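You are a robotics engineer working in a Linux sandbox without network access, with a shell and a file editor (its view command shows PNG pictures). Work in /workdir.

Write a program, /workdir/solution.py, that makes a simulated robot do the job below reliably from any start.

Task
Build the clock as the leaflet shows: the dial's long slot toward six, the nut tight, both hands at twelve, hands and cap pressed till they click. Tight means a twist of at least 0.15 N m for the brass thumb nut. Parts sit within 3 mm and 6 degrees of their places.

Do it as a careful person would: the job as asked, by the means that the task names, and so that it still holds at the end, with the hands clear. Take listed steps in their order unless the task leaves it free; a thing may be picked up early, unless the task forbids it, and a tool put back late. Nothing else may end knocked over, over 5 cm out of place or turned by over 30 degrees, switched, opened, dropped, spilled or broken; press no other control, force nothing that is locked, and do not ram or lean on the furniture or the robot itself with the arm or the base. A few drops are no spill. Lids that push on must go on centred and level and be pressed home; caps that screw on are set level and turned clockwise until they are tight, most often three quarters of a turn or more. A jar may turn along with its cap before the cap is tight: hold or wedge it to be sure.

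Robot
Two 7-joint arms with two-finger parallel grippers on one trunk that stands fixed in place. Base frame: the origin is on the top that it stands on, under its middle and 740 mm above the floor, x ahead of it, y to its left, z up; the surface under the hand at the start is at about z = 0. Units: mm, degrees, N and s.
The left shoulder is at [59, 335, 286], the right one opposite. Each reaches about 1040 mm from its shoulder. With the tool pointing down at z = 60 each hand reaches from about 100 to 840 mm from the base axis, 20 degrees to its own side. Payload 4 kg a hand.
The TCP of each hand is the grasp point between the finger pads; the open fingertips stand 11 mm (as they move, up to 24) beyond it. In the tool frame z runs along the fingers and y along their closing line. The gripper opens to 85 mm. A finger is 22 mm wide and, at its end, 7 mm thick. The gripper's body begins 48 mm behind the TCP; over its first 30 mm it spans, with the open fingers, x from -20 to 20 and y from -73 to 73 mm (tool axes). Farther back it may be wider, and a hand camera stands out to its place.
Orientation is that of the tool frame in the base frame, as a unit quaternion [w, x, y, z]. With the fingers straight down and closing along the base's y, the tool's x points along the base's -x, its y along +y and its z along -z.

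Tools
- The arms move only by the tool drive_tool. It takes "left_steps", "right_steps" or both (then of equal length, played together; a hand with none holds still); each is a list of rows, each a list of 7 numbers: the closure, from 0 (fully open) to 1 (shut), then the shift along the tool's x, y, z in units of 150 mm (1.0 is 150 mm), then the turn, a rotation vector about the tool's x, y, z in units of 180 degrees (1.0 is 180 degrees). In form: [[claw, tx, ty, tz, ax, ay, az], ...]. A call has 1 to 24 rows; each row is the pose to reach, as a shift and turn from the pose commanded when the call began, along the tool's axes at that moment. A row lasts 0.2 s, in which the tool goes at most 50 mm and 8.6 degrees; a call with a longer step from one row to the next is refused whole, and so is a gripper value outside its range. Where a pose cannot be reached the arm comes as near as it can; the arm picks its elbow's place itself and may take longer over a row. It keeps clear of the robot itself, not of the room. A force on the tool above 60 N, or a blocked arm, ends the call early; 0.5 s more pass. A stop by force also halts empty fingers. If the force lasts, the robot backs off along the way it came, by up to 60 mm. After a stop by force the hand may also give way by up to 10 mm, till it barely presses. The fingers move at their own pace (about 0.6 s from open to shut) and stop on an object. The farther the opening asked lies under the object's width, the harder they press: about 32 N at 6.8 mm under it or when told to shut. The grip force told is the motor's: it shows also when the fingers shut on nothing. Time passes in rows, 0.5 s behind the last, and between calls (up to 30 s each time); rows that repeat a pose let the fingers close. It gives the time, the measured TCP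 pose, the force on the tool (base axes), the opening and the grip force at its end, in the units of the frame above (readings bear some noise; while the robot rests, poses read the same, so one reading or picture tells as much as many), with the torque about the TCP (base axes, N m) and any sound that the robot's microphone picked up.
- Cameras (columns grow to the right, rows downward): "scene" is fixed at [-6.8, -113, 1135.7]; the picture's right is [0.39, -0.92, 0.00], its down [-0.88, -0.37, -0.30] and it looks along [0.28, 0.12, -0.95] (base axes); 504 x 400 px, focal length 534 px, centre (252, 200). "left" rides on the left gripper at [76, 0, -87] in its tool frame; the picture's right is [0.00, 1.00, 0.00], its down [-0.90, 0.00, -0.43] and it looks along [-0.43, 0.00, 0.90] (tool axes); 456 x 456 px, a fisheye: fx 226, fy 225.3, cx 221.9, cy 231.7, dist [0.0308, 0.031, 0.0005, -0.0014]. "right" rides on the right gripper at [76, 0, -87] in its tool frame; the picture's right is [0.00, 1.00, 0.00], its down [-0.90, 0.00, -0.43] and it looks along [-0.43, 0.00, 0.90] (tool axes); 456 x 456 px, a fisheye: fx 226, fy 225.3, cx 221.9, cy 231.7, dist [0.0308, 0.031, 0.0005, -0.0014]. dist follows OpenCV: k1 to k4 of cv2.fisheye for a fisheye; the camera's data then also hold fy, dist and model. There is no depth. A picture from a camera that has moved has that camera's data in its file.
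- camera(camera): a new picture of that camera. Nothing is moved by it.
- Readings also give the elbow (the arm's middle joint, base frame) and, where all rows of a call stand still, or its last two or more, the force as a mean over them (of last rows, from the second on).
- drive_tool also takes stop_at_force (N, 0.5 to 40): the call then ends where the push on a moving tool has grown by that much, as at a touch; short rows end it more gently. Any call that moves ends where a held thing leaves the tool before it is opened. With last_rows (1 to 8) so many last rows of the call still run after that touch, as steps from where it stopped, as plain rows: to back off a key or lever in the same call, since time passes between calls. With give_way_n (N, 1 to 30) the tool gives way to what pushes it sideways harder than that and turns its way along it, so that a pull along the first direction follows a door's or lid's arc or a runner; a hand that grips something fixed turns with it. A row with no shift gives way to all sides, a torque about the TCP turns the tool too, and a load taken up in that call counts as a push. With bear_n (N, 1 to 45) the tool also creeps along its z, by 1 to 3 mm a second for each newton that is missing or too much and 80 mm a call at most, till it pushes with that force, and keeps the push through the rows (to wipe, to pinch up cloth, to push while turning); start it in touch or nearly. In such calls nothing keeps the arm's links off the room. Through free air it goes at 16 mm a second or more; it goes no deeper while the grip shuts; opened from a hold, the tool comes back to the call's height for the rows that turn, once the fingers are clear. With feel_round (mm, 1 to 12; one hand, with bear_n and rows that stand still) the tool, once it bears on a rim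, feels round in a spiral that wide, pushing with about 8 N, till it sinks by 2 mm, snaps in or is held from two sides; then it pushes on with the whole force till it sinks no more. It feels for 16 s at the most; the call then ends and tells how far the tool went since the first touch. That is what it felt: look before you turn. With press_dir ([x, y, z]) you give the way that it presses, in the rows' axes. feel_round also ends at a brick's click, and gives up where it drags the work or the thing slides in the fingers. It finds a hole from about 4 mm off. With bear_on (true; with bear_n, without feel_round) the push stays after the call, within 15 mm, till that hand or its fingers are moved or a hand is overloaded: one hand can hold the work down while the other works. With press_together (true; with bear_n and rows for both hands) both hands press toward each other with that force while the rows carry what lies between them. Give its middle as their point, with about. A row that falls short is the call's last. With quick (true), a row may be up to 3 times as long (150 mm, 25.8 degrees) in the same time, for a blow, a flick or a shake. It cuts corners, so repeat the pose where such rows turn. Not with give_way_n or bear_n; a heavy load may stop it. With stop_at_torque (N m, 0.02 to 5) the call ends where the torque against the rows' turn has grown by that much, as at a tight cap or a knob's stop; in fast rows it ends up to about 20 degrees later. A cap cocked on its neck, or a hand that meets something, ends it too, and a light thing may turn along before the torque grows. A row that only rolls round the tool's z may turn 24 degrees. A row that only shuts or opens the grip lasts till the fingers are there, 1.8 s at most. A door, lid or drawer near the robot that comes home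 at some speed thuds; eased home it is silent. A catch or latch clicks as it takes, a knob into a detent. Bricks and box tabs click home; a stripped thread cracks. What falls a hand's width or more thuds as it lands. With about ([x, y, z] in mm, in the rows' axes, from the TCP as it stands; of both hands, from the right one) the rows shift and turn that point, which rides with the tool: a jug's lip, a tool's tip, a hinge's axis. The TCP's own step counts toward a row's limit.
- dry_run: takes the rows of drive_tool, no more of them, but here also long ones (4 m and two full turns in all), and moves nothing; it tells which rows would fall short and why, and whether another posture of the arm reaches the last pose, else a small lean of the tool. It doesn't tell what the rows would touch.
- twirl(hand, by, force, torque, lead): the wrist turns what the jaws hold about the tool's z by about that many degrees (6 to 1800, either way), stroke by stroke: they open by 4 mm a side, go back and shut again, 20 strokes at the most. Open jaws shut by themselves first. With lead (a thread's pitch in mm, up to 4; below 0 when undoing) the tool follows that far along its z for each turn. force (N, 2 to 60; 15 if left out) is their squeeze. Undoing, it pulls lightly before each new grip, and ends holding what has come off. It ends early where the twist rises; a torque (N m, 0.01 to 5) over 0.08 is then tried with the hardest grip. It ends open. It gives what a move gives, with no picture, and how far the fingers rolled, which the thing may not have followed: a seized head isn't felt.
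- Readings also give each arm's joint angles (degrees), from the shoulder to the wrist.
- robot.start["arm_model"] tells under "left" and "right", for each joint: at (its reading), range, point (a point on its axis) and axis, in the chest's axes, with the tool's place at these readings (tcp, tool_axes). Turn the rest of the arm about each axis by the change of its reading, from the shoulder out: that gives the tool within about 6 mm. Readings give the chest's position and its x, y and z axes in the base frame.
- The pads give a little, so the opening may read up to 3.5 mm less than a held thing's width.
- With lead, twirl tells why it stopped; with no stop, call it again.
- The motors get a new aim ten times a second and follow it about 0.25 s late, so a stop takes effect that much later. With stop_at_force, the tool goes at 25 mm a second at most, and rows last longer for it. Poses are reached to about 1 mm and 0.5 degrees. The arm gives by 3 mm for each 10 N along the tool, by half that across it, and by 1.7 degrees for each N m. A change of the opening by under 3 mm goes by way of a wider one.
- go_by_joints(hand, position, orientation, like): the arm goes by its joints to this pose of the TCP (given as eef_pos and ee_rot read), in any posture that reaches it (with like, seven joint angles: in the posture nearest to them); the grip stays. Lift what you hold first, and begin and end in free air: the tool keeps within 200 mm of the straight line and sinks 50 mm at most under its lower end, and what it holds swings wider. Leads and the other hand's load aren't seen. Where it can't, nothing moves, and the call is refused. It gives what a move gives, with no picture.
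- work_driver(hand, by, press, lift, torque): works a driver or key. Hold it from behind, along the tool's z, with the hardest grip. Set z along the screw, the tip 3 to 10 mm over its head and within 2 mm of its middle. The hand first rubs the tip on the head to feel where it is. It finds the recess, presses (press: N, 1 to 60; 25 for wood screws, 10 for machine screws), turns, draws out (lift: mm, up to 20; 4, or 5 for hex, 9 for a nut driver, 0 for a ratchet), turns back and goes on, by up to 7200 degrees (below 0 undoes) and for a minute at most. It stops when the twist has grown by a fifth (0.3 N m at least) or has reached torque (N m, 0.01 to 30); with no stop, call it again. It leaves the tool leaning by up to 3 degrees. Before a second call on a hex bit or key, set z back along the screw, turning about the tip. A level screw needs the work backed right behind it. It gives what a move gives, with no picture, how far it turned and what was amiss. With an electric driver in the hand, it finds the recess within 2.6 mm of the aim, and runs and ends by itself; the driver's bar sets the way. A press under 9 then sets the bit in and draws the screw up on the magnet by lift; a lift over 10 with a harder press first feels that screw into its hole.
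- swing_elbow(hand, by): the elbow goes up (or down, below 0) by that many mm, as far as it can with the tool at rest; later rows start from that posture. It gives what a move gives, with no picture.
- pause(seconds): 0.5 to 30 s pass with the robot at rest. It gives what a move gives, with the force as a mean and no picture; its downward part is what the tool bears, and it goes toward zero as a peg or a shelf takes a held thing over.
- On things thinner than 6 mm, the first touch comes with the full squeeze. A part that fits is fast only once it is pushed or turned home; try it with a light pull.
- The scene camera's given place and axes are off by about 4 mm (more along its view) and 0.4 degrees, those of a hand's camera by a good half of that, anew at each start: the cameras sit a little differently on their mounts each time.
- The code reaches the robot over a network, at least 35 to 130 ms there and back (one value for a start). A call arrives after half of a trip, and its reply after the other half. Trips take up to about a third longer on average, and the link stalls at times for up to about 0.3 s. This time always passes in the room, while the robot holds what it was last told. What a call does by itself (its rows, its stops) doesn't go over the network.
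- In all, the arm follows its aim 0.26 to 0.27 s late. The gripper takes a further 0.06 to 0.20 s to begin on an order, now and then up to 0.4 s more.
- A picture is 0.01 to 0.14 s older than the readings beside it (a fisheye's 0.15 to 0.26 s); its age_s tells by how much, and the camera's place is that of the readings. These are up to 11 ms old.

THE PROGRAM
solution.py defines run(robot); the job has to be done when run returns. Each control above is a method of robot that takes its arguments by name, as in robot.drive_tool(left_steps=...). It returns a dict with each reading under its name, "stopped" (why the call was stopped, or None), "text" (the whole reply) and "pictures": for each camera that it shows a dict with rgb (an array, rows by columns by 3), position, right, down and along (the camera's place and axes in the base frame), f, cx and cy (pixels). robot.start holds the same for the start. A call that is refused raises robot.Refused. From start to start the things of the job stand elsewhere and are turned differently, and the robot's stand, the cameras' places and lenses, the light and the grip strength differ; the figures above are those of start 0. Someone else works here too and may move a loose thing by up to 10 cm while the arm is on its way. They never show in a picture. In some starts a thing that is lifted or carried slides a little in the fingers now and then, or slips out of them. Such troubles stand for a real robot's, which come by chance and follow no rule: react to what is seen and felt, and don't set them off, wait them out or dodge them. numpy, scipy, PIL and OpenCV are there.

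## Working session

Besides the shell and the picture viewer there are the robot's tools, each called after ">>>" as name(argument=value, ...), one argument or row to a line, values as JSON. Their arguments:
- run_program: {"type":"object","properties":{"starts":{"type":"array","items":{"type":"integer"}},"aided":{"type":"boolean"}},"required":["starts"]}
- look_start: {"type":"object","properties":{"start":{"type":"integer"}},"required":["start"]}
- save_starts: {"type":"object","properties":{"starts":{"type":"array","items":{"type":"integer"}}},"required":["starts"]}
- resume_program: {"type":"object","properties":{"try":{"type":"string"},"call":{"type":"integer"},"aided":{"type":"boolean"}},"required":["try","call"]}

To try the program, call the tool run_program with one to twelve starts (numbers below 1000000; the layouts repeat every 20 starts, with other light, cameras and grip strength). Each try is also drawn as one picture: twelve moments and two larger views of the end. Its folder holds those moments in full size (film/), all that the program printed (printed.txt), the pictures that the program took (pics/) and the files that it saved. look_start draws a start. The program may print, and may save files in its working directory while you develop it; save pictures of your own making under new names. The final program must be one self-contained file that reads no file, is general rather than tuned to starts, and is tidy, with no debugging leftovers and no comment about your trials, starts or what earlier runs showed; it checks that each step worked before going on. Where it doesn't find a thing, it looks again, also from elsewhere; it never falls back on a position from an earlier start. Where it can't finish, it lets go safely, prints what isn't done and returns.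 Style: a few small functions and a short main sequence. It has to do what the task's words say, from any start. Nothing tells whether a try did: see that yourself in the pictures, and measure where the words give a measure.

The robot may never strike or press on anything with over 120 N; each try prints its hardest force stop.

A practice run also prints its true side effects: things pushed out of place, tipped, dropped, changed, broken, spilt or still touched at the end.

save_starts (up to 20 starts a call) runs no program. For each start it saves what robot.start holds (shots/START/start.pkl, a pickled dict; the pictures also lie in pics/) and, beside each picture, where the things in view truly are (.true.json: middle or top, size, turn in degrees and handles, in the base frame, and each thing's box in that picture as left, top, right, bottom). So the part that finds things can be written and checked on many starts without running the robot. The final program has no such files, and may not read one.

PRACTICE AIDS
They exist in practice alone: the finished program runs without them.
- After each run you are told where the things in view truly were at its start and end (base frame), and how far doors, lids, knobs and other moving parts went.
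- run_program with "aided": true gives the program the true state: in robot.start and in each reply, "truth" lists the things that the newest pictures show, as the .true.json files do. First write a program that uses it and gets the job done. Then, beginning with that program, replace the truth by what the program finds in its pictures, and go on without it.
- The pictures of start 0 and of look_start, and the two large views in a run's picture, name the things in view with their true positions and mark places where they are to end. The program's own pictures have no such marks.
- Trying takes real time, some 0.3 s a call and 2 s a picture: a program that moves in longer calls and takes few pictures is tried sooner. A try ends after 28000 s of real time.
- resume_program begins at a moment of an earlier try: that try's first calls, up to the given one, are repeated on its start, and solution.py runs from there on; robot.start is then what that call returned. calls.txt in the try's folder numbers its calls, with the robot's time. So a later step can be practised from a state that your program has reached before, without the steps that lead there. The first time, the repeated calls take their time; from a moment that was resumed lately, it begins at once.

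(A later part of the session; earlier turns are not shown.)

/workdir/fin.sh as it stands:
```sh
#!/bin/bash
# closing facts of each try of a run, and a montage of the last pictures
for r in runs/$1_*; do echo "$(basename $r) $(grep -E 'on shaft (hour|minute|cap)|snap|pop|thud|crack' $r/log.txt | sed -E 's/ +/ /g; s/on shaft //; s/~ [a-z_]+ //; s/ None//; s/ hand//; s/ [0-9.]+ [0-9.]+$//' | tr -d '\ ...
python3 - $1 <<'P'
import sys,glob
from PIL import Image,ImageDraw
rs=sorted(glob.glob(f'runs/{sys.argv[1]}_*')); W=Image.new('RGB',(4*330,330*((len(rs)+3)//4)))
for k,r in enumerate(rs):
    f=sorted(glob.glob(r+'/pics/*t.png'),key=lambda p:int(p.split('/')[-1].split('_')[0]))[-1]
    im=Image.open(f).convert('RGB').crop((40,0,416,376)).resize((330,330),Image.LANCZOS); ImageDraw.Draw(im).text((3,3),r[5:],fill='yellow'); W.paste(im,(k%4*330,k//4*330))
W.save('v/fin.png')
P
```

```bash
cd /workdir && cat src/i_steps.py
```

```text
# ---------------------------------------------------------------- the dial

CRADLE_WIDTH, STEEP, THREAD_TOP = 66, 25, 47.0
HOLDS = ((0, -0.8), (0, 2), (0, 6), (0, 12), (15, 7), (18, 13), (22, 7), (22, 12), (30, 9), (37, 9))


def cradle(at, side, lean, depth, gap=0.0):
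    """The pose of an open hand that takes the dial's rim from one side, its fingertips this deep under the foot.

    Leaning fingers reach under the dial and bear it on their edges; upright ones just pinch it.
    """
    chord, way = at[:3, :3] @ heading(side + 90), 1 if lean else -1
    attitude = turned([bearing(chord) - 90], [0], [90 - angle_between(chord, Z)])[0] @ pointing(90 - 90 * way, lean)
    touch = apply(at, heading(side) * np.sqrt(DIAL_RADIUS ** 2 - CRADLE_WIDTH ** 2 / 4))
    return aimed(attitude, touch + gap * unit(np.cross(chord, Z)), (11 * way, 0, tip_reach(CRADLE_WIDTH) - depth))


@dataclass
class Cradle:
    """Both hands about the dial: each one's side, lean and depth, and how far they stand off its rim."""
    hands: dict
    gap: float = 0.0

    def poses(self, at, more=0.0):
        return {arm: cradle(at, *hold, self.gap + more) for arm, hold in self.hands.items()}

    @property
    def is_loose(self):
        """Whether the fingers lean so far that the dial just rests on them; a squeeze would make it ride up."""
        return any(lean > STEEP for _, lean, _ in self.hands.values())

    @property
    def squeeze(self):
        left, right = self.hands
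        return (left.read('contact_force') - right.read('contact_force')) @ unit(left.tool[:3, 3] - right.tool[:3, 3])

    @property
    def hang(self):
        """How far the fingers reach under the dial."""
        tips = hand_spheres(CRADLE_WIDTH)[:, :3]
        return -min(apply(tool, tips)[:, 2].min() for tool in self.poses(np.eye(4)).values())


def cradle_route(bench, start, turn, hold):
    """The poses through which a hand goes with the dial: from above its place, and down to the back."""
    end = level(*bench.back[:2, 3], turn)
    return [cradle(shifted(start, 60 * Z), *hold, 25)] + [cradle(at, *hold) for at in
                                                          (start, shifted(end, 90 * Z), shifted(end, 40 * Z))]


def roomy_holds(bench, start, sides, solids):
    """The holds (side, lean, depth) for which there is room beside the dial, and their costs."""
    holds = np.array([(side, *hold) for side in sides for hold in HOLDS])
    tools = np.array([[cradle(start, *hold, gap) for gap in (0, 7)] for hold in holds])
    costs = np.where(holds[:, 1], holds[:, 1] / 5, 11) - holds[:, 2] + crowding(tools, CRADLE_WIDTH, solids, 0).max(1)
    return holds[np.isfinite(costs)], (costs + 2 * bench.whim(len(costs)))[np.isfinite(costs)]


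def choose_cradle(bench, start, wanted, solids):
    """The best way to hold the dial, and by how much to turn it on the way; None where there is no room."""
    holds, costs = zip(*(roomy_holds(bench, start, first + np.arange(0, 205, 5), solids) for first in (0, 180)))
    left, right = holds[0][:, None], holds[1][None]
    skew, alike = np.abs(left[..., 0] + 180 - right[..., 0]), (left[..., 1] > STEEP) == (right[..., 1] > STEEP)
    pairs = np.where((skew <= 20) & alike, skew / 3 + np.abs(left[..., 0] - 105) / 15, np.inf)
    best, found = np.inf, (None, 0)
    for turn in (np.clip(wanted, -30, 30), 0, -20, 20, -40, 40, -60, 60, -80, 80)[:10 * np.isfinite(pairs).any()]:
        left, right = (cost + effort(arm, np.array([cradle_route(bench, start, turn, hold) for hold in options]))
                       for arm, options, cost in zip(bench.arms, holds, costs))
        totals = left[:, None] + right + pairs + abs(turn) / 8 + 3 * (turn != wanted)
        if totals.min() < best:
            picks = zip(bench.arms, holds, np.unravel_index(totals.argmin(), totals.shape))
            best, found = totals.min(), (Cradle({arm: options[i] for arm, options, i in picks}), turn)
    return found


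def see_dial(bench, arm, near):
    """The pose of the dial that lies about here, or None; and the two pictures taken of it."""
    views = two_looks(bench, arm, near, 45)
    return measure_dial(views, near), views


def is_on_shaft(bench, dial):
    return dial is not None and norm(dial[:3, 3] - bench.back[:3, 3] - HUB_TOP * Z) < 4


def resting_pose(dial):
    """The dial's pose without its turn about its axis, and with its lowest point on what that is near to."""
    at = pose(dial[:3, 3], unit(np.cross(Z, dial[:3, 2])) * tilt_of(dial))
    floors = np.array([0, BOARD_TOP, BACK_TOP, STAND_TOP]) - apply(at, DISC)[:, 2].min()
    return shifted(at, min(floors, key=abs) * Z * (np.abs(floors).min() < 2.3))


def shove_dial(bench, start, solids):
    """Pushes a fallen dial by its rim, off what it leans on and toward the open table before the back."""
    holds, costs = roomy_holds(bench, start, np.arange(0, 360, 10), solids)
    steps = -55 * heading(holds[:, 0])
    way = unit((bench.stand[0] + 15, bench.back[1, 3] - 205, 0) - start[:3, 3] * [1, 1, 0]) + 4 * start[:3, 2]
    tools = np.array([cradle(start, *hold, 7) for hold in holds]).reshape(-1, 4, 4)
    routes = np.stack([shifted(tools, 60 * Z), tools, shifted(tools, steps / 2), shifted(tools, steps)], 1)
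    costs += crowding(routes[:, 2:], CRADLE_WIDTH, solids, 0).clip(max=15).sum(1) - steps @ way / 2
    arm = bench.take(min(bench.arms, key=lambda arm: (costs + effort(arm, routes)).min()))
    arm.open(CRADLE_WIDTH)
    route = routes[go(arm, routes, costs, bench.solids())]
    arm.line(route[1], 3, stop_at_force=4)
    arm.line(route[3], 3, stop_at_force=8)
    print('   shove', arm.name, (route[3] - route[1])[:3, 3], (arm.tool - route[3])[:3, 3], arm.read('contact_force'))  # DEBUG
    arm.line(shifted(arm.aim, (route[1] - route[3])[:3, 3] / 8), 3)


def close_cradle(bench, hands, start, turn):
    """Brings both hands down beside the dial and together till they bear on its rim."""
    for arm in bench.arms[::-1]:
        arm.open(CRADLE_WIDTH)
        go(arm, [cradle_route(bench, start, turn, hands.hands[arm])], 0, bench.solids())
    move(hands.poses(shifted(start, 25 * Z), 8), 15, stop_at_force=6)
    move(hands.poses(start, 8), 2, stop_at_force=4)
    if any(arm.miss(goal) > 3 for arm, goal in hands.poses(start, 8).items()):
        tips = grid([0], [-CRADLE_WIDTH / 2, CRADLE_WIDTH / 2], [tip_reach(CRADLE_WIDTH)])
        stopped = [arm for arm in bench.arms if f'{arm.name} hand' in str(bench.shared['reply']['stopped'])]
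        bench.bumps += [solid(tip, tip[2] + 2, radius=10) for arm in stopped for tip in apply(arm.tool, tips)]
        raise Trouble('the fingers met something beside the dial')
    for hands.gap in np.arange(1.5, -8, -0.7):
        move(hands.poses(start), 4)
        print('   closing', round(hands.gap, 1), round(hands.squeeze, 1), *[a.read('contact_force') for a in hands.hands])  # DEBUG
        if hands.squeeze > 11 or (hands.is_loose and hands.gap < -2.5):
            return
    move(hands.poses(start, 22), 1)
    raise Trouble('the dial is not between the hands')


def carry_dial(hands, start, end):
    """Takes the cradle slowly to another pose, in short stages after each of which its squeeze is corrected."""
    change = inverse(start) @ end
    shift, turn = change[:3, 3], turn_of(change)
    for share in np.linspace(0, 1, 2 + int(max(norm(turn) / 6, norm(shift) / 60)))[1:]:
        move(hands.poses(start @ pose(shift * share, turn * share)), 4)
        print('   squeeze', round(hands.squeeze, 1))  # DEBUG
        if hands.is_loose:
            continue
        if hands.squeeze < 3:
            raise Trouble('the dial slipped from the hands')
        hands.gap += np.clip((hands.squeeze - 12) / 8, -0.5, 0.5)


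def line_up_dial(bench, hands, at, grip):
    """Holds the dial over the shaft and measures both; returns the cradle's pose that centres it."""
    for _ in range(4):
        above = level(*bench.back[:2, 3], bearing(at[:3, 0]), SHAFT_TOP + 10)
        carry_dial(hands, at, shifted(above, 10 * Z))
        carry_dial(hands, above, above)
        views = [arm.look() for arm in bench.arms]
        held, _ = fit_pose(views, dial_outline, above @ grip, (5, 5, 1, 1, 1, 5), reaches=(6, 4, 2, 1.5))
        print('   held dial', held[:3, 3] - above[:3, 3], turn_of(held), round(_, 2))  # DEBUG
        for view in views:
            view.blank(view.free, apply(held, DISC * 1.02))
        if see_back(bench, views):
            error = wrap(bearing(bench.back[:3, 0]) - bearing(held[:3, 0]))
            centre = bench.back[:3, 3] + above[:3, 3] - held[:3, 3]
            return level(*centre[:2], bearing(above[:3, 0]) + error * (abs(error) < 8))
        at = shifted(above, 50 * Z)
        carry_dial(hands, above, at)
        found = sight_back([arm.look() for arm in bench.arms], [])
        if found is not None:
            bench.back = found @ level(0, 0, 30 * np.round(bearing((inverse(found) @ bench.back)[:3, 0]) / 30))
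    raise Trouble('the back is not to be seen under the dial')


def seat_dial(bench, hands, seat):
    """Lets the dial down over the shaft, and takes the hands out from under it."""
    move(hands.poses(shifted(seat, (SHAFT_TOP + 4) * Z)), 4)
    offset = lower(hands.poses(shifted(seat, (THREAD_TOP - 3) * Z)), 1.2 * AROUND, 4, 1)
    if offset is not None:
        seat = shifted(seat, offset + max(HUB_TOP, BACK_TOP + hands.hang + 1) * Z)
        move(hands.poses(seat), 1, stop_at_force=4)
    seat = bench.arms[0].aim @ inverse(hands.poses(np.eye(4))[bench.arms[0]])
    move(hands.poses(seat, 2.5), 1)
    open_both(bench)
    move(hands.poses(shifted(seat, 3 * Z), 12), 3)
    move(hands.poses(shifted(seat, 80 * Z), 35), 20)


def bring_dial(bench, dial, views):
    """Lifts the dial with both hands from where these pictures show it, and puts it over the shaft."""
    start = resting_pose(dial)
    bench.notice(views, start[:3, 3], 160)
    solids = bench.solids(start[:3, 3]) + boards(views, start[:3, 3], 112, 8) + bench.bumps
    hands, turn = choose_cradle(bench, start, wrap(bearing(bench.back[:3, 0]) - bearing(dial[:3, 0])), solids)
    if hands is None:
        shove_dial(bench, start, solids)
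        raise Trouble('the hands had no room beside the dial')
    print('   cradle', list(hands.hands.values()), turn)  # DEBUG
    close_cradle(bench, hands, start, turn)
    way = [start, shifted(start, 45 * Z), level(*start[:2, 3], 0, 90), level(*bench.back[:2, 3], turn, 90)]
    for here, there in itertools.pairwise(way):
        carry_dial(hands, here, there)
    seat_dial(bench, hands, line_up_dial(bench, hands, way[-1], aimed(inverse(start) @ dial, np.zeros(3))))


def fit_dial(bench):
    """Gets the dial onto the shaft, and checks that it is there."""
    if bench.setbacks:
        find_dial(bench)
    dial, views = see_dial(bench, bench.take(nearest_arm(bench, bench.dial[:3, 3])), bench.dial[:3, 3])
    if dial is None:
        raise Trouble('the dial is not where it was')
    bench.dial = dial
    if not is_on_shaft(bench, dial):
        bring_dial(bench, dial, views)
        arm = bench.take(clock_arm(bench))
        find_back(bench, arm)
        dial_error(bench, arm)
    bench.dial_is_on = True


def open_both(bench):
    for arm in bench.arms:
        arm.claw = 0.0
    drive({arm: [[0] * 7] for arm in bench.arms})


def dial_error(bench, arm):
    """By how much the dial on the shaft has to turn to have its long slot toward six."""
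    dial, views = see_dial(bench, arm, bench.back[:3, 3] + HUB_TOP * Z)
    if not see_back(bench, views):
        find_back(bench, arm)
        dial, views = see_dial(bench, arm, bench.back[:3, 3] + HUB_TOP * Z)
        see_back(bench, views)
    if not is_on_shaft(bench, dial):
        raise Trouble('the dial is not on the shaft')
    return wrap(bearing(bench.back[:3, 0]) - bearing(dial[:3, 0]))


def spin_dial(bench, arm, by):
    """Turns the dial on the shaft with two fingertips."""
    arm.open(CRADLE_WIDTH)
    face = bench.back[:3, 3] + DIAL_TOP * Z
    tools = aimed(SPINS @ pointing(0), face, (0, 0, tip_reach(CRADLE_WIDTH)))
    routes = np.stack([shifted(tools, 40 * Z), tools @ pose(turn=-by / 2 * Z), tools @ pose(turn=-by * Z)], 1)
    tool = tools[go(arm, routes, 0, bench.solids())]
    arm.line(shifted(tool, 4 * Z), 10, stop_at_force=5)
    arm.line(shifted(tool, -4 * Z), 0.5, stop_at_force=3)
    arm.line(shifted(arm.aim, -1.7 * Z))
    print('   spin', round(by, 1), arm.tool[2, 3] - tool[2, 3], arm.read('contact_force'))  # DEBUG
    arm.line(arm.aim @ pose(turn=-by * Z))
    print('   spun', arm.read('contact_force'), arm.read('ft_torque'))  # DEBUG
    arm.line(shifted(arm.aim, 40 * Z), 10)


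def set_dial(bench):
    """Turns the dial till its long slot points to six."""
    arm = bench.take(clock_arm(bench))
    for _ in range(8):
        error = dial_error(bench, arm)
        if abs(error) < 2:
            return
        spin_dial(bench, arm, np.clip(error + np.sign(error), -80, 80))
    raise Trouble('the dial does not turn to its place')
```

>>> run_program(
  starts=[170,171,172,173,174,175,176,177,178,179],
)

```text
start 170: the program ran to its end; ended at 1428 s after 712 calls; force stops 0; side effects: none; picture: runs/073_start170/film.png
truly, at the start (base frame, mm): oak clock back middle [364.0, -30.0, 33.0], turned -90.0 degrees; orange glass bead middle [253.0, 413.0, 10.0], turned -21.0 degrees; green glass bead middle [204.0, 263.0, 10.0], turned 106.0 degrees; green glass bead middle [206.0, 202.0, 9.0], turned -84.0 degrees; blue glass bead middle [396.0, 446.0, 10.0], turned -92.0 degrees; green glass bead middle [293.0, 380.0, 10.0], turned 147.0 degrees; green glass bead middle [203.0, 360.0, 10.0], turned -159.0 degrees; blue glass bead middle [194.0, 312.0, 10.0], turned -87.0 degrees; green glass bead middle [362.0, 383.0, 10.0], turned 98.0 degrees; green glass bead middle [191.0, 22.0, 10.0], turned 171.0 degrees; blue glass bead middle [440.0, 402.0, 10.0], turned 75.0 degrees; green glass bead middle [183.0, -80.0, 10.0], turned 114.0 degrees; green glass bead middle [142.0, 197.0, 10.0], turned 74.0 degrees; sand dollar dial middle [418.0, -337.0, 38.0], turned -87.0 degrees; brass thumb nut middle [450.0, -232.0, 17.0], turned -170.0 degrees; short hour hand middle [170.0, -414.0, 3.0], turned -165.0 degrees
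truly, at the end (base frame, mm): oak clock back middle [363.0, -31.0, 33.0], turned -90.0 degrees; orange glass bead middle [451.0, -31.0, 25.0], turned 159.0 degrees; green glass bead middle [436.0, -81.0, 25.0], turned -90.0 degrees; green glass bead middle [400.0, 55.0, 25.0], turned -106.0 degrees; blue glass bead middle [349.0, -130.0, 25.0], turned -47.0 degrees; green glass bead middle [264.0, 20.0, 25.0], turned -4.0 degrees; green glass bead middle [300.0, 56.0, 25.0], turned -159.0 degrees; blue glass bead middle [351.0, 69.0, 25.0], turned -162.0 degrees; green glass bead middle [300.0, -116.0, 25.0], turned 52.0 degrees; green glass bead middle [263.0, -79.0, 25.0], turned 140.0 degrees; blue glass bead middle [250.0, -30.0, 25.0], turned -1.0 degrees; green glass bead middle [437.0, 18.0, 25.0], turned -22.0 degrees; green glass bead middle [400.0, -118.0, 25.0], turned 88.0 degrees; sand dollar dial middle [350.0, -31.0, 36.0], turned -90.0 degrees; brass thumb nut middle [350.0, -31.0, 42.0], turned -180.0 degrees; short hour hand middle [371.0, -31.0, 51.0], turned -90.0 degrees
The clock is built. [cpu 160]

start 171: the program ran to its end; ended at 1606 s after 786 calls; force stops 0; side effects: none; picture: runs/073_start171/film.png
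truly, at the start (base frame, mm): oak clock back middle [364.0, -80.0, 33.0], turned -90.0 degrees; orange glass bead middle [402.0, 68.0, 10.0], turned 1.0 degrees; green glass bead middle [364.0, 70.0, 10.0], turned 140.0 degrees; green glass bead middle [323.0, 318.0, 10.0], turned 179.0 degrees; blue glass bead middle [490.0, 365.0, 10.0], turned -179.0 degrees; green glass bead middle [243.0, 94.0, 10.0], turned -166.0 degrees; green glass bead middle [389.0, 393.0, 10.0], turned -113.0 degrees; blue glass bead middle [119.0, 248.0, 10.0], turned -75.0 degrees; green glass bead middle [277.0, 347.0, 10.0], turned 145.0 degrees; green glass bead middle [494.0, 230.0, 10.0], turned -159.0 degrees; blue glass bead middle [207.0, 248.0, 10.0], turned 107.0 degrees; green glass bead middle [496.0, 162.0, 10.0], turned -142.0 degrees; green glass bead middle [185.0, 20.0, 10.0], turned 18.0 degrees; sand dollar dial middle [408.0, -387.0, 38.0], turned -88.0 degrees; brass thumb nut middle [462.0, -287.0, 17.0], turned -55.0 degrees; short hour hand middle [320.0, -562.0, 3.0], turned 86.0 degrees
truly, at the end (base frame, mm): oak clock back middle [362.0, -81.0, 33.0], turned -90.0 degrees; orange glass bead middle [450.0, -81.0, 25.0], turned -149.0 degrees; green glass bead middle [436.0, -131.0, 25.0], turned 20.0 degrees; green glass bead middle [264.0, -30.0, 25.0], turned 58.0 degrees; blue glass bead middle [351.0, 20.0, 25.0], turned -81.0 degrees; green glass bead middle [300.0, -167.0, 25.0], turned 177.0 degrees; green glass bead middle [436.0, -32.0, 25.0], turned -143.0 degrees; blue glass bead middle [250.0, -80.0, 25.0], turned 150.0 degrees; green glass bead middle [399.0, -168.0, 25.0], turned -171.0 degrees; green glass bead middle [400.0, 5.0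, 25.0], turned -100.0 degrees; blue glass bead middle [349.0, -181.0, 25.0], turned 19.0 degrees; green glass bead middle [301.0, 6.0, 25.0], turned -24.0 degrees; green glass bead middle [263.0, -130.0, 25.0], turned 108.0 degrees; sand dollar dial middle [349.0, -81.0, 36.0], turned -89.0 degrees; brass thumb nut middle [350.0, -81.0, 42.0], turned -88.0 degrees; short hour hand middle [371.0, -81.0, 51.0], turned -90.0 degrees
Trouble: the nut slipped in the fingers. [cpu 32]
Trouble: the blue bead does not go into its socket. [cpu 55]
Trouble: the left hand cannot get there. [cpu 95]
The clock is built. [cpu 146]

start 172: the program ran to its end; ended at 1418 s after 678 calls; force stops 0; side effects: none; picture: runs/073_start172/film.png
truly, at the start (base frame, mm): oak clock back middle [367.0, -25.0, 33.0], turned -90.0 degrees; orange glass bead middle [237.0, 141.0, 10.0], turned 28.0 degrees; green glass bead middle [492.0, 232.0, 10.0], turned -75.0 degrees; green glass bead middle [271.0, 189.0, 19.0], turned -90.0 degrees; blue glass bead middle [261.0, 374.0, 10.0], turned 149.0 degrees; green glass bead middle [190.0, 36.0, 10.0], turned -173.0 degrees; green glass bead middle [188.0, 116.0, 10.0], turned 144.0 degrees; blue glass bead middle [202.0, 335.0, 10.0], turned 88.0 degrees; green glass bead middle [331.0, 395.0, 10.0], turned 177.0 degrees; green glass bead middle [392.0, 381.0, 10.0], turned -139.0 degrees; blue glass bead middle [176.0, 210.0, 10.0], turned 74.0 degrees; green glass bead middle [193.0, 262.0, 10.0], turned 126.0 degrees; green glass bead middle [147.0, -83.0, 10.0], turned -90.0 degrees; sand dollar dial middle [413.0, -345.0, 38.0], turned -90.0 degrees; brass thumb nut middle [400.0, -189.0, 12.0],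 turned -172.0 degrees; short hour hand middle [351.0, -478.0, 3.0], turned 68.0 degrees
truly, at the end (base frame, mm): oak clock back middle [367.0, -27.0, 33.0], turned -90.0 degrees; orange glass bead middle [454.0, -27.0, 25.0], turned 148.0 degrees; green glass bead middle [404.0, 59.0, 25.0], turned -14.0 degrees; green glass bead middle [268.0, -77.0, 25.0], turned -90.0 degrees; blue glass bead middle [255.0, -28.0, 25.0], turned 105.0 degrees; green glass bead middle [441.0, -78.0, 25.0], turned -142.0 degrees; green glass bead middle [304.0, -113.0, 25.0], turned 83.0 degrees; blue glass bead middle [355.0, -127.0, 25.0], turned 43.0 degrees; green glass bead middle [305.0, 59.0, 25.0], turned -19.0 degrees; green glass bead middle [268.0, 22.0, 25.0], turned -63.0 degrees; blue glass bead middle [354.0, 72.0, 25.0], turned -106.0 degrees; green glass bead middle [404.0, -114.0, 25.0], turned -98.0 degrees; green glass bead middle [440.0, 22.0, 25.0], turned -89.0 degrees; sand dollar dial middle [354.0, -28.0, 36.0], turned -91.0 degrees; brass thumb nut middle [354.0, -27.0, 42.0], turned -130.0 degrees; short hour hand middle [375.0, -27.0, 51.0], turned -90.0 degrees
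The clock is built. [cpu 150]

start 173: the program ran to its end; ended at 1350 s after 660 calls; force stops 0; side effects: none; picture: runs/073_start173/film.png
truly, at the start (base frame, mm): oak clock back middle [364.0, -130.0, 33.0], turned -90.0 degrees; orange glass bead middle [196.0, 101.0, 10.0], turned 31.0 degrees; green glass bead middle [428.0, 287.0, 10.0], turned -39.0 degrees; green glass bead middle [297.0, 21.0, 10.0], turned 76.0 degrees; blue glass bead middle [178.0, -65.0, 10.0], turned -172.0 degrees; green glass bead middle [185.0, 49.0, 10.0], turned -157.0 degrees; green glass bead middle [187.0, 191.0, 10.0], turned -127.0 degrees; blue glass bead middle [151.0, 121.0, 10.0], turned -113.0 degrees; green glass bead middle [189.0, -3.0, 10.0], turned -86.0 degrees; green glass bead middle [491.0, 213.0, 10.0], turned -65.0 degrees; blue glass bead middle [237.0, 41.0, 10.0], turned -48.0 degrees; green glass bead middle [344.0, 281.0, 10.0], turned -157.0 degrees; green glass bead middle [206.0, 244.0, 10.0], turned 77.0 degrees; sand dollar dial middle [413.0, -445.0, 38.0], turned -90.0 degrees; brass thumb nut middle [478.0, -335.0, 17.0], turned -3.0 degrees; short hour hand middle [283.0, -528.0, 15.0], turned 148.0 degrees
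truly, at the end (base frame, mm): oak clock back middle [363.0, -133.0, 33.0], turned -90.0 degrees; orange glass bead middle [451.0, -132.0, 25.0], turned 178.0 degrees; green glass bead middle [300.0, -46.0, 25.0], turned 5.0 degrees; green glass bead middle [437.0, -183.0, 25.0], turned -59.0 degrees; blue glass bead middle [251.0, -132.0, 25.0], turned 171.0 degrees; green glass bead middle [401.0, -220.0, 25.0], turned -143.0 degrees; green glass bead middle [264.0, -83.0, 25.0], turned 53.0 degrees; blue glass bead middle [351.0, -233.0, 25.0], turned -52.0 degrees; green glass bead middle [300.0, -220.0, 25.0], turned -10.0 degrees; green glass bead middle [437.0, -83.0, 25.0], turned -37.0 degrees; blue glass bead middle [351.0, -32.0, 25.0], turned 176.0 degrees; green glass bead middle [401.0, -47.0, 25.0], turned 158.0 degrees; green glass bead middle [264.0, -182.0, 25.0], turned 131.0 degrees; sand dollar dial middle [351.0, -133.0, 36.0], turned -91.0 degrees; brass thumb nut middle [351.0, -133.0, 42.0], turned 5.0 degrees; short hour hand middle [372.0, -133.0, 51.0], turned -90.0 degrees
Trouble: the left hand cannot get there. [cpu 93]
The clock is built. [cpu 150]

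start 174: the program ran to its end; ended at 1357 s after 663 calls; force stops 0; side effects: none; picture: runs/073_start174/film.png
truly, at the start (base frame, mm): oak clock back middle [364.0, -130.0, 33.0], turned -90.0 degrees; orange glass bead middle [193.0, 267.0, 10.0], turned 32.0 degrees; green glass bead middle [355.0, 25.0, 10.0], turned 34.0 degrees; green glass bead middle [226.0, 23.0, 10.0], turned -3.0 degrees; blue glass bead middle [414.0, 281.0, 10.0], turned -48.0 degrees; green glass bead middle [218.0, 201.0, 10.0], turned -91.0 degrees; green glass bead middle [187.0, 118.0, 10.0], turned 38.0 degrees; blue glass bead middle [336.0, 287.0, 10.0], turned 140.0 degrees; green glass bead middle [492.0, 242.0, 10.0], turned -48.0 degrees; green glass bead middle [465.0, 33.0, 9.0], turned -179.0 degrees; blue glass bead middle [198.0, -81.0, 10.0], turned -104.0 degrees; green glass bead middle [127.0, 18.0, 10.0], turned 129.0 degrees; green glass bead middle [259.0, 282.0, 10.0], turned 81.0 degrees; sand dollar dial middle [414.0, -441.0, 38.0], turned -90.0 degrees; brass thumb nut middle [459.0, -316.0, 17.0], turned 9.0 degrees; short hour hand middle [85.0, -480.0, 3.0], turned 54.0 degrees
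truly, at the end (base frame, mm): oak clock back middle [364.0, -130.0, 33.0], turned -91.0 degrees; orange glass bead middle [452.0, -131.0, 25.0], turned -163.0 degrees; green glass bead middle [266.0, -79.0, 25.0], turned -71.0 degrees; green glass bead middle [265.0, -178.0, 25.0], turned 41.0 degrees; blue glass bead middle [252.0, -128.0, 25.0], turned -154.0 degrees; green glass bead middle [401.0, -216.0, 25.0], turned 29.0 degrees; green glass bead middle [301.0, -216.0, 25.0], turned -66.0 degrees; blue glass bead middle [353.0, -29.0, 25.0], turned 124.0 degrees; green glass bead middle [403.0, -44.0, 25.0], turned -7.0 degrees; green glass bead middle [440.0, -80.0, 25.0], turned 45.0 degrees; blue glass bead middle [351.0, -229.0, 25.0], turned 15.0 degrees; green glass bead middle [303.0, -43.0, 25.0], turned -82.0 degrees; green glass bead middle [438.0, -181.0, 25.0], turned -39.0 degrees; sand dollar dial middle [352.0, -130.0, 36.0], turned -91.0 degrees; brass thumb nut middle [352.0, -130.0, 42.0], turned 18.0 degrees; short hour hand middle [373.0, -130.0, 51.0], turned -90.0 degrees
The clock is built. [cpu 143]

start 175: the program ran to its end; ended at 1685 s after 826 calls; force stops 0; side effects: none; picture: runs/073_start175/film.png
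truly, at the start (base frame, mm): oak clock back middle [364.0, -230.0, 33.0], turned -90.0 degrees; orange glass bead middle [513.0, -40.0, 9.0], turned 64.0 degrees; green glass bead middle [445.0, 227.0, 10.0], turned -81.0 degrees; green glass bead middle [254.0, -74.0, 10.0], turned -102.0 degrees; blue glass bead middle [190.0, 54.0, 10.0], turned -18.0 degrees; green glass bead middle [303.0, 236.0, 10.0], turned 166.0 degrees; green glass bead middle [412.0, -72.0, 10.0], turned 140.0 degrees; blue glass bead middle [463.0, -73.0, 10.0], turned 72.0 degrees; green glass bead middle [52.0, 93.0, 10.0], turned 59.0 degrees; green glass bead middle [490.0, 20.0, 10.0], turned -148.0 degrees; blue glass bead middle [212.0, 197.0, 10.0], turned -13.0 degrees; green glass bead middle [352.0, 165.0, 10.0], turned -31.0 degrees; green glass bead middle [139.0, -259.0, 10.0], turned 82.0 degrees; sand dollar dial middle [413.0, -545.0, 38.0], turned -90.0 degrees; brass thumb nut middle [400.0, -389.0, 12.0], turned -172.0 degrees; short hour hand middle [293.0, -656.0, 10.0], turned -178.0 degrees
truly, at the end (base frame, mm): oak clock back middle [363.0, -231.0, 33.0], turned -90.0 degrees; orange glass bead middle [450.0, -230.0, 25.0], turned 66.0 degrees; green glass bead middle [400.0, -144.0, 25.0], turned -177.0 degrees; green glass bead middle [263.0, -281.0, 25.0], turned -72.0 degrees; blue glass bead middle [351.0, -330.0, 25.0], turned 26.0 degrees; green glass bead middle [400.0, -317.0, 25.0], turned 139.0 degrees; green glass bead middle [301.0, -317.0, 25.0], turned 112.0 degrees; blue glass bead middle [351.0, -131.0, 25.0], turned -49.0 degrees; green glass bead middle [264.0, -181.0, 25.0], turned 14.0 degrees; green glass bead middle [437.0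, -280.0, 25.0], turned -179.0 degrees; blue glass bead middle [251.0, -231.0, 25.0], turned 18.0 degrees; green glass bead middle [438.0, -180.0, 25.0], turned -77.0 degrees; green glass bead middle [301.0, -144.0, 25.0], turned -83.0 degrees; sand dollar dial middle [350.0, -230.0, 36.0], turned -89.0 degrees; brass thumb nut middle [351.0, -231.0, 42.0], turned 157.0 degrees; short hour hand middle [372.0, -230.0, 51.0], turned -90.0 degrees
Trouble: the cap slipped in the fingers. [cpu 192]
The clock is built. [cpu 200]

start 176: the program ran to its end; ended at 1302 s after 695 calls; force stops 0; side effects: none; picture: runs/073_start176/film.png
truly, at the start (base frame, mm): oak clock back middle [364.0, -30.0, 33.0], turned -90.0 degrees; orange glass bead middle [418.0, 428.0, 10.0], turned 21.0 degrees; green glass bead middle [187.0, 381.0, 10.0], turned -20.0 degrees; green glass bead middle [199.0, 124.0, 10.0], turned 166.0 degrees; blue glass bead middle [326.0, 129.0, 10.0], turned -156.0 degrees; green glass bead middle [161.0, 224.0, 10.0], turned 164.0 degrees; green glass bead middle [256.0, 141.0, 10.0], turned 155.0 degrees; blue glass bead middle [190.0, 325.0, 10.0], turned 68.0 degrees; green glass bead middle [122.0, 179.0, 10.0], turned 101.0 degrees; green glass bead middle [447.0, 190.0, 19.0], turned -39.0 degrees; blue glass bead middle [365.0, 388.0, 10.0], turned -106.0 degrees; green glass bead middle [154.0, 55.0, 10.0], turned 99.0 degrees; green glass bead middle [470.0, 129.0, 10.0], turned -176.0 degrees; sand dollar dial middle [413.0, -345.0, 38.0], turned -90.0 degrees; brass thumb nut middle [425.0, -206.0, 17.0], turned 101.0 degrees; short hour hand middle [231.0, -412.0, 15.0], turned -149.0 degrees
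truly, at the end (base frame, mm): oak clock back middle [364.0, -32.0, 33.0], turned -90.0 degrees; orange glass bead middle [450.0, -32.0, 25.0], turned -128.0 degrees; green glass bead middle [438.0, -82.0, 25.0], turned -64.0 degrees; green glass bead middle [400.0, -119.0, 25.0], turned -149.0 degrees; blue glass bead middle [350.0, -131.0, 25.0], turned -158.0 degrees; green glass bead middle [401.0, 54.0, 25.0], turned 117.0 degrees; green glass bead middle [302.0, 55.0, 25.0], turned 20.0 degrees; blue glass bead middle [251.0, -31.0, 25.0], turned 80.0 degrees; green glass bead middle [438.0, 17.0, 25.0], turned -96.0 degrees; green glass bead middle [265.0, -81.0, 25.0], turned 20.0 degrees; blue glass bead middle [352.0, 69.0, 25.0], turned -61.0 degrees; green glass bead middle [301.0, -118.0, 25.0], turned 38.0 degrees; green glass bead middle [265.0, 19.0, 25.0], turned -10.0 degrees; sand dollar dial middle [351.0, -32.0, 36.0], turned -90.0 degrees; brass thumb nut middle [351.0, -32.0, 42.0], turned 106.0 degrees; short hour hand middle [372.0, -32.0, 51.0], turned -91.0 degrees
The clock is built. [cpu 123]

start 177: the program ran to its end; ended at 1620 s after 788 calls; force stops 0; side effects: none; picture: runs/073_start177/film.png
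truly, at the start (base frame, mm): oak clock back middle [360.0, -146.0, 33.0], turned 86.0 degrees; orange glass bead middle [193.0, 198.0, 10.0], turned 161.0 degrees; green glass bead middle [437.0, 22.0, 10.0], turned 179.0 degrees; green glass bead middle [300.0, 360.0, 10.0], turned -148.0 degrees; blue glass bead middle [445.0, 89.0, 19.0], turned -90.0 degrees; green glass bead middle [227.0, 24.0, 9.0], turned -26.0 degrees; green glass bead middle [246.0, 353.0, 10.0], turned -173.0 degrees; blue glass bead middle [431.0, 285.0, 10.0], turned 77.0 degrees; green glass bead middle [229.0, 209.0, 10.0], turned -12.0 degrees; green glass bead middle [311.0, 290.0, 10.0], turned -57.0 degrees; blue glass bead middle [79.0, 216.0, 10.0], turned -139.0 degrees; green glass bead middle [188.0, 147.0, 10.0], turned -158.0 degrees; green glass bead middle [187.0, 8.0, 10.0], turned -81.0 degrees; sand dollar dial middle [413.0, -445.0, 38.0], turned -90.0 degrees; brass thumb nut middle [453.0, -354.0, 17.0], turned -155.0 degrees; short hour hand middle [207.0, -539.0, 3.0], turned -92.0 degrees
truly, at the end (base frame, mm): oak clock back middle [355.0, -146.0, 33.0], turned 85.0 degrees; orange glass bead middle [268.0, -139.0, 25.0], turned -70.0 degrees; green glass bead middle [325.0, -58.0, 25.0], turned 143.0 degrees; green glass bead middle [310.0, -230.0, 25.0], turned -110.0 degrees; blue glass bead middle [467.0, -157.0, 25.0], turned -107.0 degrees; green glass bead middle [277.0, -190.0, 25.0], turned 55.0 degrees; green glass bead middle [450.0, -204.0, 25.0], turned 133.0 degrees; blue glass bead middle [359.0, -248.0, 25.0], turned 58.0 degrees; green glass bead middle [425.0, -66.0, 25.0], turned -122.0 degrees; green glass bead middle [411.0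, -238.0, 25.0], turned 0.0 degrees; blue glass bead middle [376.0, -48.0, 25.0], turned -174.0 degrees; green glass bead middle [458.0, -105.0, 25.0], turned -88.0 degrees; green glass bead middle [285.0, -90.0, 25.0], turned 78.0 degrees; sand dollar dial middle [368.0, -148.0, 36.0], turned 85.0 degrees; brass thumb nut middle [368.0, -147.0, 42.0], turned -115.0 degrees; short hour hand middle [347.0, -146.0, 51.0], turned 85.0 degrees
Trouble: the nut slipped in the fingers. [cpu 42]
The clock is built. [cpu 189]

start 178: the program ran to its end; ended at 1428 s after 712 calls; force stops 0; side effects: none; picture: runs/073_start178/film.png
truly, at the start (base frame, mm): oak clock back middle [364.0, -30.0, 33.0], turned -90.0 degrees; orange glass bead middle [211.0, 333.0, 10.0], turned 99.0 degrees; green glass bead middle [200.0, 240.0, 10.0], turned -179.0 degrees; green glass bead middle [121.0, 10.0, 10.0], turned 141.0 degrees; blue glass bead middle [512.0, 209.0, 9.0], turned -86.0 degrees; green glass bead middle [352.0, 124.0, 10.0], turned 79.0 degrees; green glass bead middle [155.0, 160.0, 10.0], turned 32.0 degrees; blue glass bead middle [148.0, 344.0, 10.0], turned 89.0 degrees; green glass bead middle [299.0, 126.0, 10.0], turned -26.0 degrees; green glass bead middle [308.0, 384.0, 10.0], turned -129.0 degrees; blue glass bead middle [438.0, 125.0, 10.0], turned -38.0 degrees; green glass bead middle [482.0, 137.0, 10.0], turned -145.0 degrees; green glass bead middle [329.0, 255.0, 19.0], turned 116.0 degrees; sand dollar dial middle [414.0, -328.0, 38.0], turned -87.0 degrees; brass thumb nut middle [391.0, -212.0, 17.0], turned -166.0 degrees; short hour hand middle [259.0, -414.0, 15.0], turned -77.0 degrees
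truly, at the end (base frame, mm): oak clock back middle [363.0, -33.0, 33.0], turned -90.0 degrees; orange glass bead middle [451.0, -33.0, 25.0], turned 128.0 degrees; green glass bead middle [399.0, -119.0, 25.0], turned 76.0 degrees; green glass bead middle [437.0, -83.0, 25.0], turned 137.0 degrees; blue glass bead middle [351.0, 67.0, 25.0], turned -151.0 degrees; green glass bead middle [264.0, -82.0, 25.0], turned 18.0 degrees; green glass bead middle [300.0, -119.0, 25.0], turned -43.0 degrees; blue glass bead middle [350.0, -133.0, 25.0], turned -164.0 degrees; green glass bead middle [264.0, 18.0, 25.0], turned -115.0 degrees; green glass bead middle [437.0, 17.0, 25.0], turned 100.0 degrees; blue glass bead middle [251.0, -32.0, 25.0], turned 22.0 degrees; green glass bead middle [301.0, 54.0, 25.0], turned -9.0 degrees; green glass bead middle [401.0, 53.0, 25.0], turned -5.0 degrees; sand dollar dial middle [351.0, -32.0, 36.0], turned -90.0 degrees; brass thumb nut middle [351.0, -32.0, 42.0], turned -153.0 degrees; short hour hand middle [372.0, -33.0, 51.0], turned -90.0 degrees
The clock is built. [cpu 154]

start 179: the program ran to its end; ended at 1335 s after 649 calls; force stops 0; side effects: none; picture: runs/073_start179/film.png
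truly, at the start (base frame, mm): oak clock back middle [364.0, -130.0, 33.0], turned -90.0 degrees; orange glass bead middle [156.0, 144.0, 10.0], turned 137.0 degrees; green glass bead middle [237.0, 280.0, 10.0], turned 56.0 degrees; green glass bead middle [267.0, 320.0, 10.0], turned -2.0 degrees; blue glass bead middle [274.0, 26.0, 10.0], turned 45.0 degrees; green glass bead middle [318.0, 26.0, 10.0], turned 121.0 degrees; green glass bead middle [205.0, 144.0, 10.0], turned -40.0 degrees; blue glass bead middle [473.0, 29.0, 10.0], turned 171.0 degrees; green glass bead middle [432.0, 296.0, 10.0], turned -15.0 degrees; green glass bead middle [365.0, 35.0, 10.0], turned 106.0 degrees; blue glass bead middle [189.0, -104.0, 10.0], turned 115.0 degrees; green glass bead middle [133.0, 65.0, 10.0], turned -95.0 degrees; green glass bead middle [488.0, 274.0, 10.0], turned 161.0 degrees; sand dollar dial middle [413.0, -445.0, 38.0], turned -90.0 degrees; brass thumb nut middle [399.0, -323.0, 17.0], turned 12.0 degrees; short hour hand middle [169.0, -515.0, 3.0], turned 45.0 degrees
truly, at the end (base frame, mm): oak clock back middle [362.0, -134.0, 33.0], turned -95.0 degrees; orange glass bead middle [449.0, -141.0, 25.0], turned -77.0 degrees; green glass bead middle [407.0, -51.0, 25.0], turned 170.0 degrees; green glass bead middle [440.0, -90.0, 25.0], turned 9.0 degrees; blue glass bead middle [357.0, -34.0, 25.0], turned -4.0 degrees; green glass bead middle [307.0, -43.0, 25.0], turned -3.0 degrees; green glass bead middle [432.0, -190.0, 25.0], turned -14.0 degrees; blue glass bead middle [342.0, -234.0, 25.0], turned -105.0 degrees; green glass bead middle [260.0, -176.0, 25.0], turned -65.0 degrees; green glass bead middle [268.0, -76.0, 25.0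], turned -19.0 degrees; blue glass bead middle [250.0, -125.0, 25.0], turned -161.0 degrees; green glass bead middle [392.0, -223.0, 25.0], turned -25.0 degrees; green glass bead middle [293.0, -215.0, 25.0], turned 36.0 degrees; sand dollar dial middle [350.0, -134.0, 36.0], turned -95.0 degrees; brass thumb nut middle [350.0, -133.0, 42.0], turned 41.0 degrees; short hour hand middle [371.0, -135.0, 51.0], turned -95.0 degrees
Trouble: the blue bead is not in the fingers. [cpu 51]
The clock is built. [cpu 142]
```

```bash
cd /workdir && cp -r src src_old_0705 && bash fin.sh 073
```

```text
073_start170  snap hour [ 0.4 -0.3 47.7] 0.4 snap minute [-0.2 -0.7 54. ] 0.2 snap cap [ 0.3 -0.5 60.1] 0.0
073_start171  snap hour [ 0.5 -0.1 48.6] -0.1 snap minute [ 0. -0.1 53.9] -0.3 snap cap [-0.2 -0.5 62. ] -0.0
073_start172  snap hour [ 0.4 0. 47.3] 0.0 snap minute [ 0.3 0.1 55.1] 0.2 snap cap [ 0.2 -0. 60.8] -0.0
073_start173  hour [ 2.4 -1. 40.6] 65.3 snap hour [ 0.5 -0. 47.8] 0.5 snap minute [ 0.2 -0.1 54.7] -0.1 snap cap [-0. -0.2 60.5] -0.0
073_start174  snap hour [-0.1 0.1 48.6] 0.5 snap minute [-0.2 -0.3 55.9] 0.1 snap cap [ 0. -0.1 61.6] 0.0
073_start175  snap hour [ 0.1 -0.3 47.3] 0.7 snap minute [ 0.4 -0. 55.1] -0.0 cap [ 0.1 -0.6 54.3] 0.0 snap cap [ 0.1 -0.2 60.7] 0.0
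073_start176  snap hour [ 0. -0.4 46.2] -0.7 snap minute [ 0.1 -0.5 53.1] -0.2 snap cap [ 0.3 0.2 60.5] 0.0
073_start177  snap hour [-1.3 -0.5 46.5] 0.3 snap minute [ 0.2 0.1 54.3] -0.4 snap cap [-0.2 -0.5 60.6] -0.0
073_start178  snap hour [ 0.2 0.1 48.8] -0.1 snap minute [ 1.5 -0.8 54. ] 0.3 snap cap [-0.4 -0.7 58.1] 0.0
073_start179  snap hour [ 0.3 -0. 47.1] -0.2 snap minute [ 0.1 -0.2 54.3] 0.0 snap cap [ 0.5 -0.1 61.1] -0.0
```

View /workdir/v/fin.png

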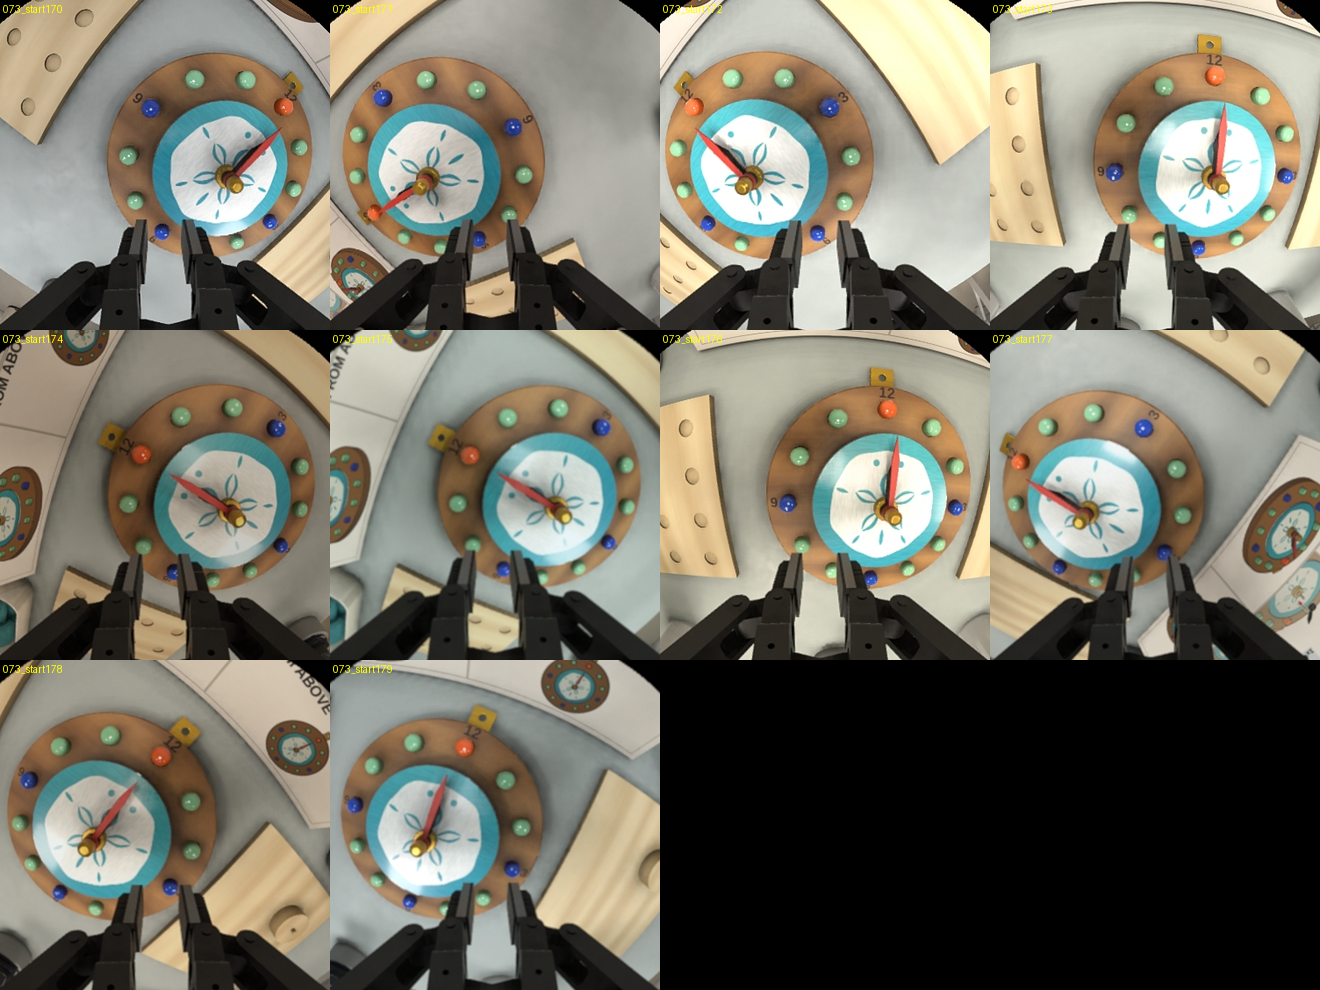

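```bash
cd /workdir && for r in runs/073_*; do echo "$(basename $r): $(grep -E 'wring|stroke' $r/log.txt | sed -E 's/ +/ /g' | tr '\n' '|' | cut -c1-260)"; done; for s in 171 173; do echo == $s; grep -B9 -A6 'cannot get there' runs/073_start$s/log.txt | cut -c1-200; done
```

```text
073_start170:  stroke 0.07 0.15 0.32 0.40 0.43 0.31 0.19 0.13 23.8 [ 0.1 0.8 15. ]| stroke 0.28 0.15 0.12 0.36 0.44 0.19 0.19 0.14 23.4 [-0.7 0.9 14.1]| stroke 0.26 0.19 0.07 0.26 0.41 0.30 0.17 0.02 23.5 [-1.3 0.8 14.1]| stroke 0.30 0.25 0.09 0.27 0.42 0.33 0.15 0.09 23.9 
073_start171:  stroke 0.17 0.22 0.17 0.09 0.00 0.19 0.24 0.21 24.2 [-0.1 1.8 14.5]| stroke 0.18 0.20 0.14 0.15 0.03 0.15 0.17 0.13 23.9 [-0.7 1.8 14.1]| stroke 0.18 0.20 0.15 0.10 0.01 0.13 0.22 0.16 24.0 [-0.7 1.9 13.5]| stroke 0.17 0.21 0.16 0.14 0.06 0.12 0.22 0.20 23.9 
073_start172:  stroke 0.19 0.22 0.41 0.37 0.33 0.19 0.09 0.26 23.2 [-1.2 2.2 17.4]| stroke 0.26 0.10 0.21 0.48 0.34 0.20 0.08 0.24 23.2 [-2.4 2.6 16.5]| stroke 0.19 0.17 0.19 0.52 23.6 [-2.1 3. 15.4]| stroke 0.28 -0.05 0.21 0.40 0.40 0.26 0.08 0.20 23.3 [-1.1 2.4 17.6]|
073_start173:  stroke 0.28 0.19 0.12 0.03 0.07 0.29 0.33 0.07 24.1 [-0.9 3.1 17.1]| stroke 0.26 0.23 0.19 0.09 0.08 0.25 0.29 0.09 24.1 [ 0.8 2.2 17. ]| stroke 0.25 0.28 0.14 0.13 0.07 0.26 0.31 0.22 23.9 [ 0.1 2.5 17.5]| stroke 0.27 0.21 0.19 0.14 0.05 0.23 0.33 0.21 24.1 
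073_start174:  stroke 0.11 0.23 0.38 0.46 0.28 0.21 0.06 0.26 23.6 [-1.9 -0.3 15.5]| stroke 0.19 0.16 0.23 0.44 0.30 0.20 0.09 0.25 23.1 [-2.1 1. 15.3]| stroke 0.21 0.09 0.14 0.44 0.33 0.25 0.14 0.17 23.1 [-1.3 1.4 15.9]| stroke 0.18 0.09 0.11 0.43 0.35 0.17 0.22 0.15 23.3 
073_start175:  stroke 0.30 0.25 0.16 0.07 0.29 0.33 0.28 0.20 24.3 [ 0.2 -2.5 16.5]| stroke 0.33 0.23 0.19 0.14 0.21 0.37 0.29 0.17 24.3 [-1.1 -2.7 16.2]| stroke 0.36 0.33 0.25 0.10 0.21 0.33 0.31 0.23 24.2 [-0.5 -1.1 16.9]| stroke 0.30 0.29 0.26 0.17 0.15 0.39 0.29 0.20 23
073_start176:  stroke 0.09 0.20 0.35 0.39 0.36 0.28 0.18 0.08 23.7 [-1.4 2.1 16.1]| stroke 0.29 0.18 0.06 0.33 0.39 0.23 0.13 0.12 23.8 [-0.6 2.2 16.3]| stroke 0.18 0.13 0.15 0.28 0.35 0.32 0.12 0.03 23.5 [-0.5 2. 15.6]| stroke 0.31 0.13 -0.16 0.25 0.39 0.27 0.22 0.06 23.3 
073_start177:  stroke 0.16 0.06 0.22 0.28 0.37 0.29 0.22 0.14 23.8 [ 0.1 3.3 14.5]| stroke 0.29 0.17 0.17 0.07 0.20 0.26 0.22 0.13 23.8 [ 0.3 2.7 14.6]| stroke 0.37 0.21 0.14 0.05 0.26 0.34 0.09 0.18 24.1 [ 0.4 2.3 13.7]| stroke 0.33 0.20 0.19 0.10 0.26 0.34 0.29 0.20 24.0 
073_start178:  stroke 0.06 0.17 0.25 0.13 0.10 0.01 0.22 0.17 23.5 [ 0. 1.9 17.2]| stroke 0.03 0.18 0.11 0.16 0.10 0.00 0.14 0.24 23.3 [-1.6 1.8 17. ]| stroke 0.03 0.14 0.23 0.09 0.08 -0.01 0.18 0.20 23.5 [-0.9 1.2 16.5]| stroke 0.08 0.16 0.24 0.10 0.06 0.06 0.12 0.24 23.7 
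073_start179:  stroke 0.31 0.47 0.33 0.18 0.13 0.31 0.40 0.35 24.0 [-1.1 3.3 16.2]| stroke 0.22 0.49 0.39 0.20 0.10 0.20 0.48 0.21 23.9 [-1.9 1.9 15.1]| stroke 0.20 0.44 0.38 0.26 0.13 0.16 0.30 0.26 23.5 [ 0. 1.7 15.2]| stroke 0.19 0.35 0.38 0.29 0.16 0.12 0.35 0.40 23.4 [
== 171
   saw green bead left [495. 230.  10.] (array([494.2, 230.2,   0.4]), np.float64(0.0)) [(0.0, 0.83, 0.7), (15.0, 0.59, 0.68), (178.0, 0.8, 0.67), (51.0, 0.62, 0.64)]
   pick left lean 0.0 yaw 0.0 cost 7.8
   width 17.8 17.6
   back [350.1 -80.2] -0.5 0.85
   held green bead [-0.8 -0.  -0. ] [ 0.  0. -0.] 0.6
   lower [0. 0.] -0.2 (array([ 0.1, -0.1]), array([-0.2,  0. ,  0.2]))
   back [350.3 -80.3] -0.5 0.82
   socket 10 [-0.  -0.3] 0.79 1.0
== done the green bead at 10 1280.9
Trouble: the left hand cannot get there.
   back [349.6 -82.1] -0.6 0.67
   socket 11 [-0.8 -0.6] 0.4 0.1
   back [349.8 -81.5] -0.6 0.77
   socket 11 [-0.2 -0.8] 0.31 0.06
   saw green bead left [390. 393.  10.] (array([389.3, 392.9,   0.6]), np.float64(0.0)) [(0.0, 0.94, 0.74)]
   pick left lean 0.0 yaw 60.0 cost 4.3
== 173
   saw green bead left [493. 213.  10.] (array([491.7, 213.5,  -0.4]), np.float64(0.0)) [(0.0, 0.88, 0.74)]
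   pick left lean 0.0 yaw -0.0 cost 7.8
   width 17.1 17.6
   back [ 351.1 -132.5] 0.1 0.63
   held green bead [-0.1 -0.3 -0. ] [ 0. -0. -0.] 0.59
   lower [0. 0.] 0.8 (array([-0. , -0.2]), array([ 0.4, -0.6,  0.5]))
   back [ 350.7 -132.5] -0.0 0.59
   socket 11 [-0.2  0.1] 0.76 0.99
== done the green bead at 11 1048.8
Trouble: the left hand cannot get there.
   back [ 350.5 -133.9] -0.4 0.66
   on shaft hour hand [ 2.4 -1.  40.6] 65.3 0.29 0.28
   saw hour hand right [ 292. -517.   10.] (array([ 294.4, -511.2,   12.6]), np.float64(0.0)) [(0.0, 0.95, 0.81)]
   faces 0.92 0.43 0.0 [np.float64(2.0), np.float64(2.0)]
   pick right lean 0.0 yaw 58.0 cost 0.6
   width 15.9 16.0
```

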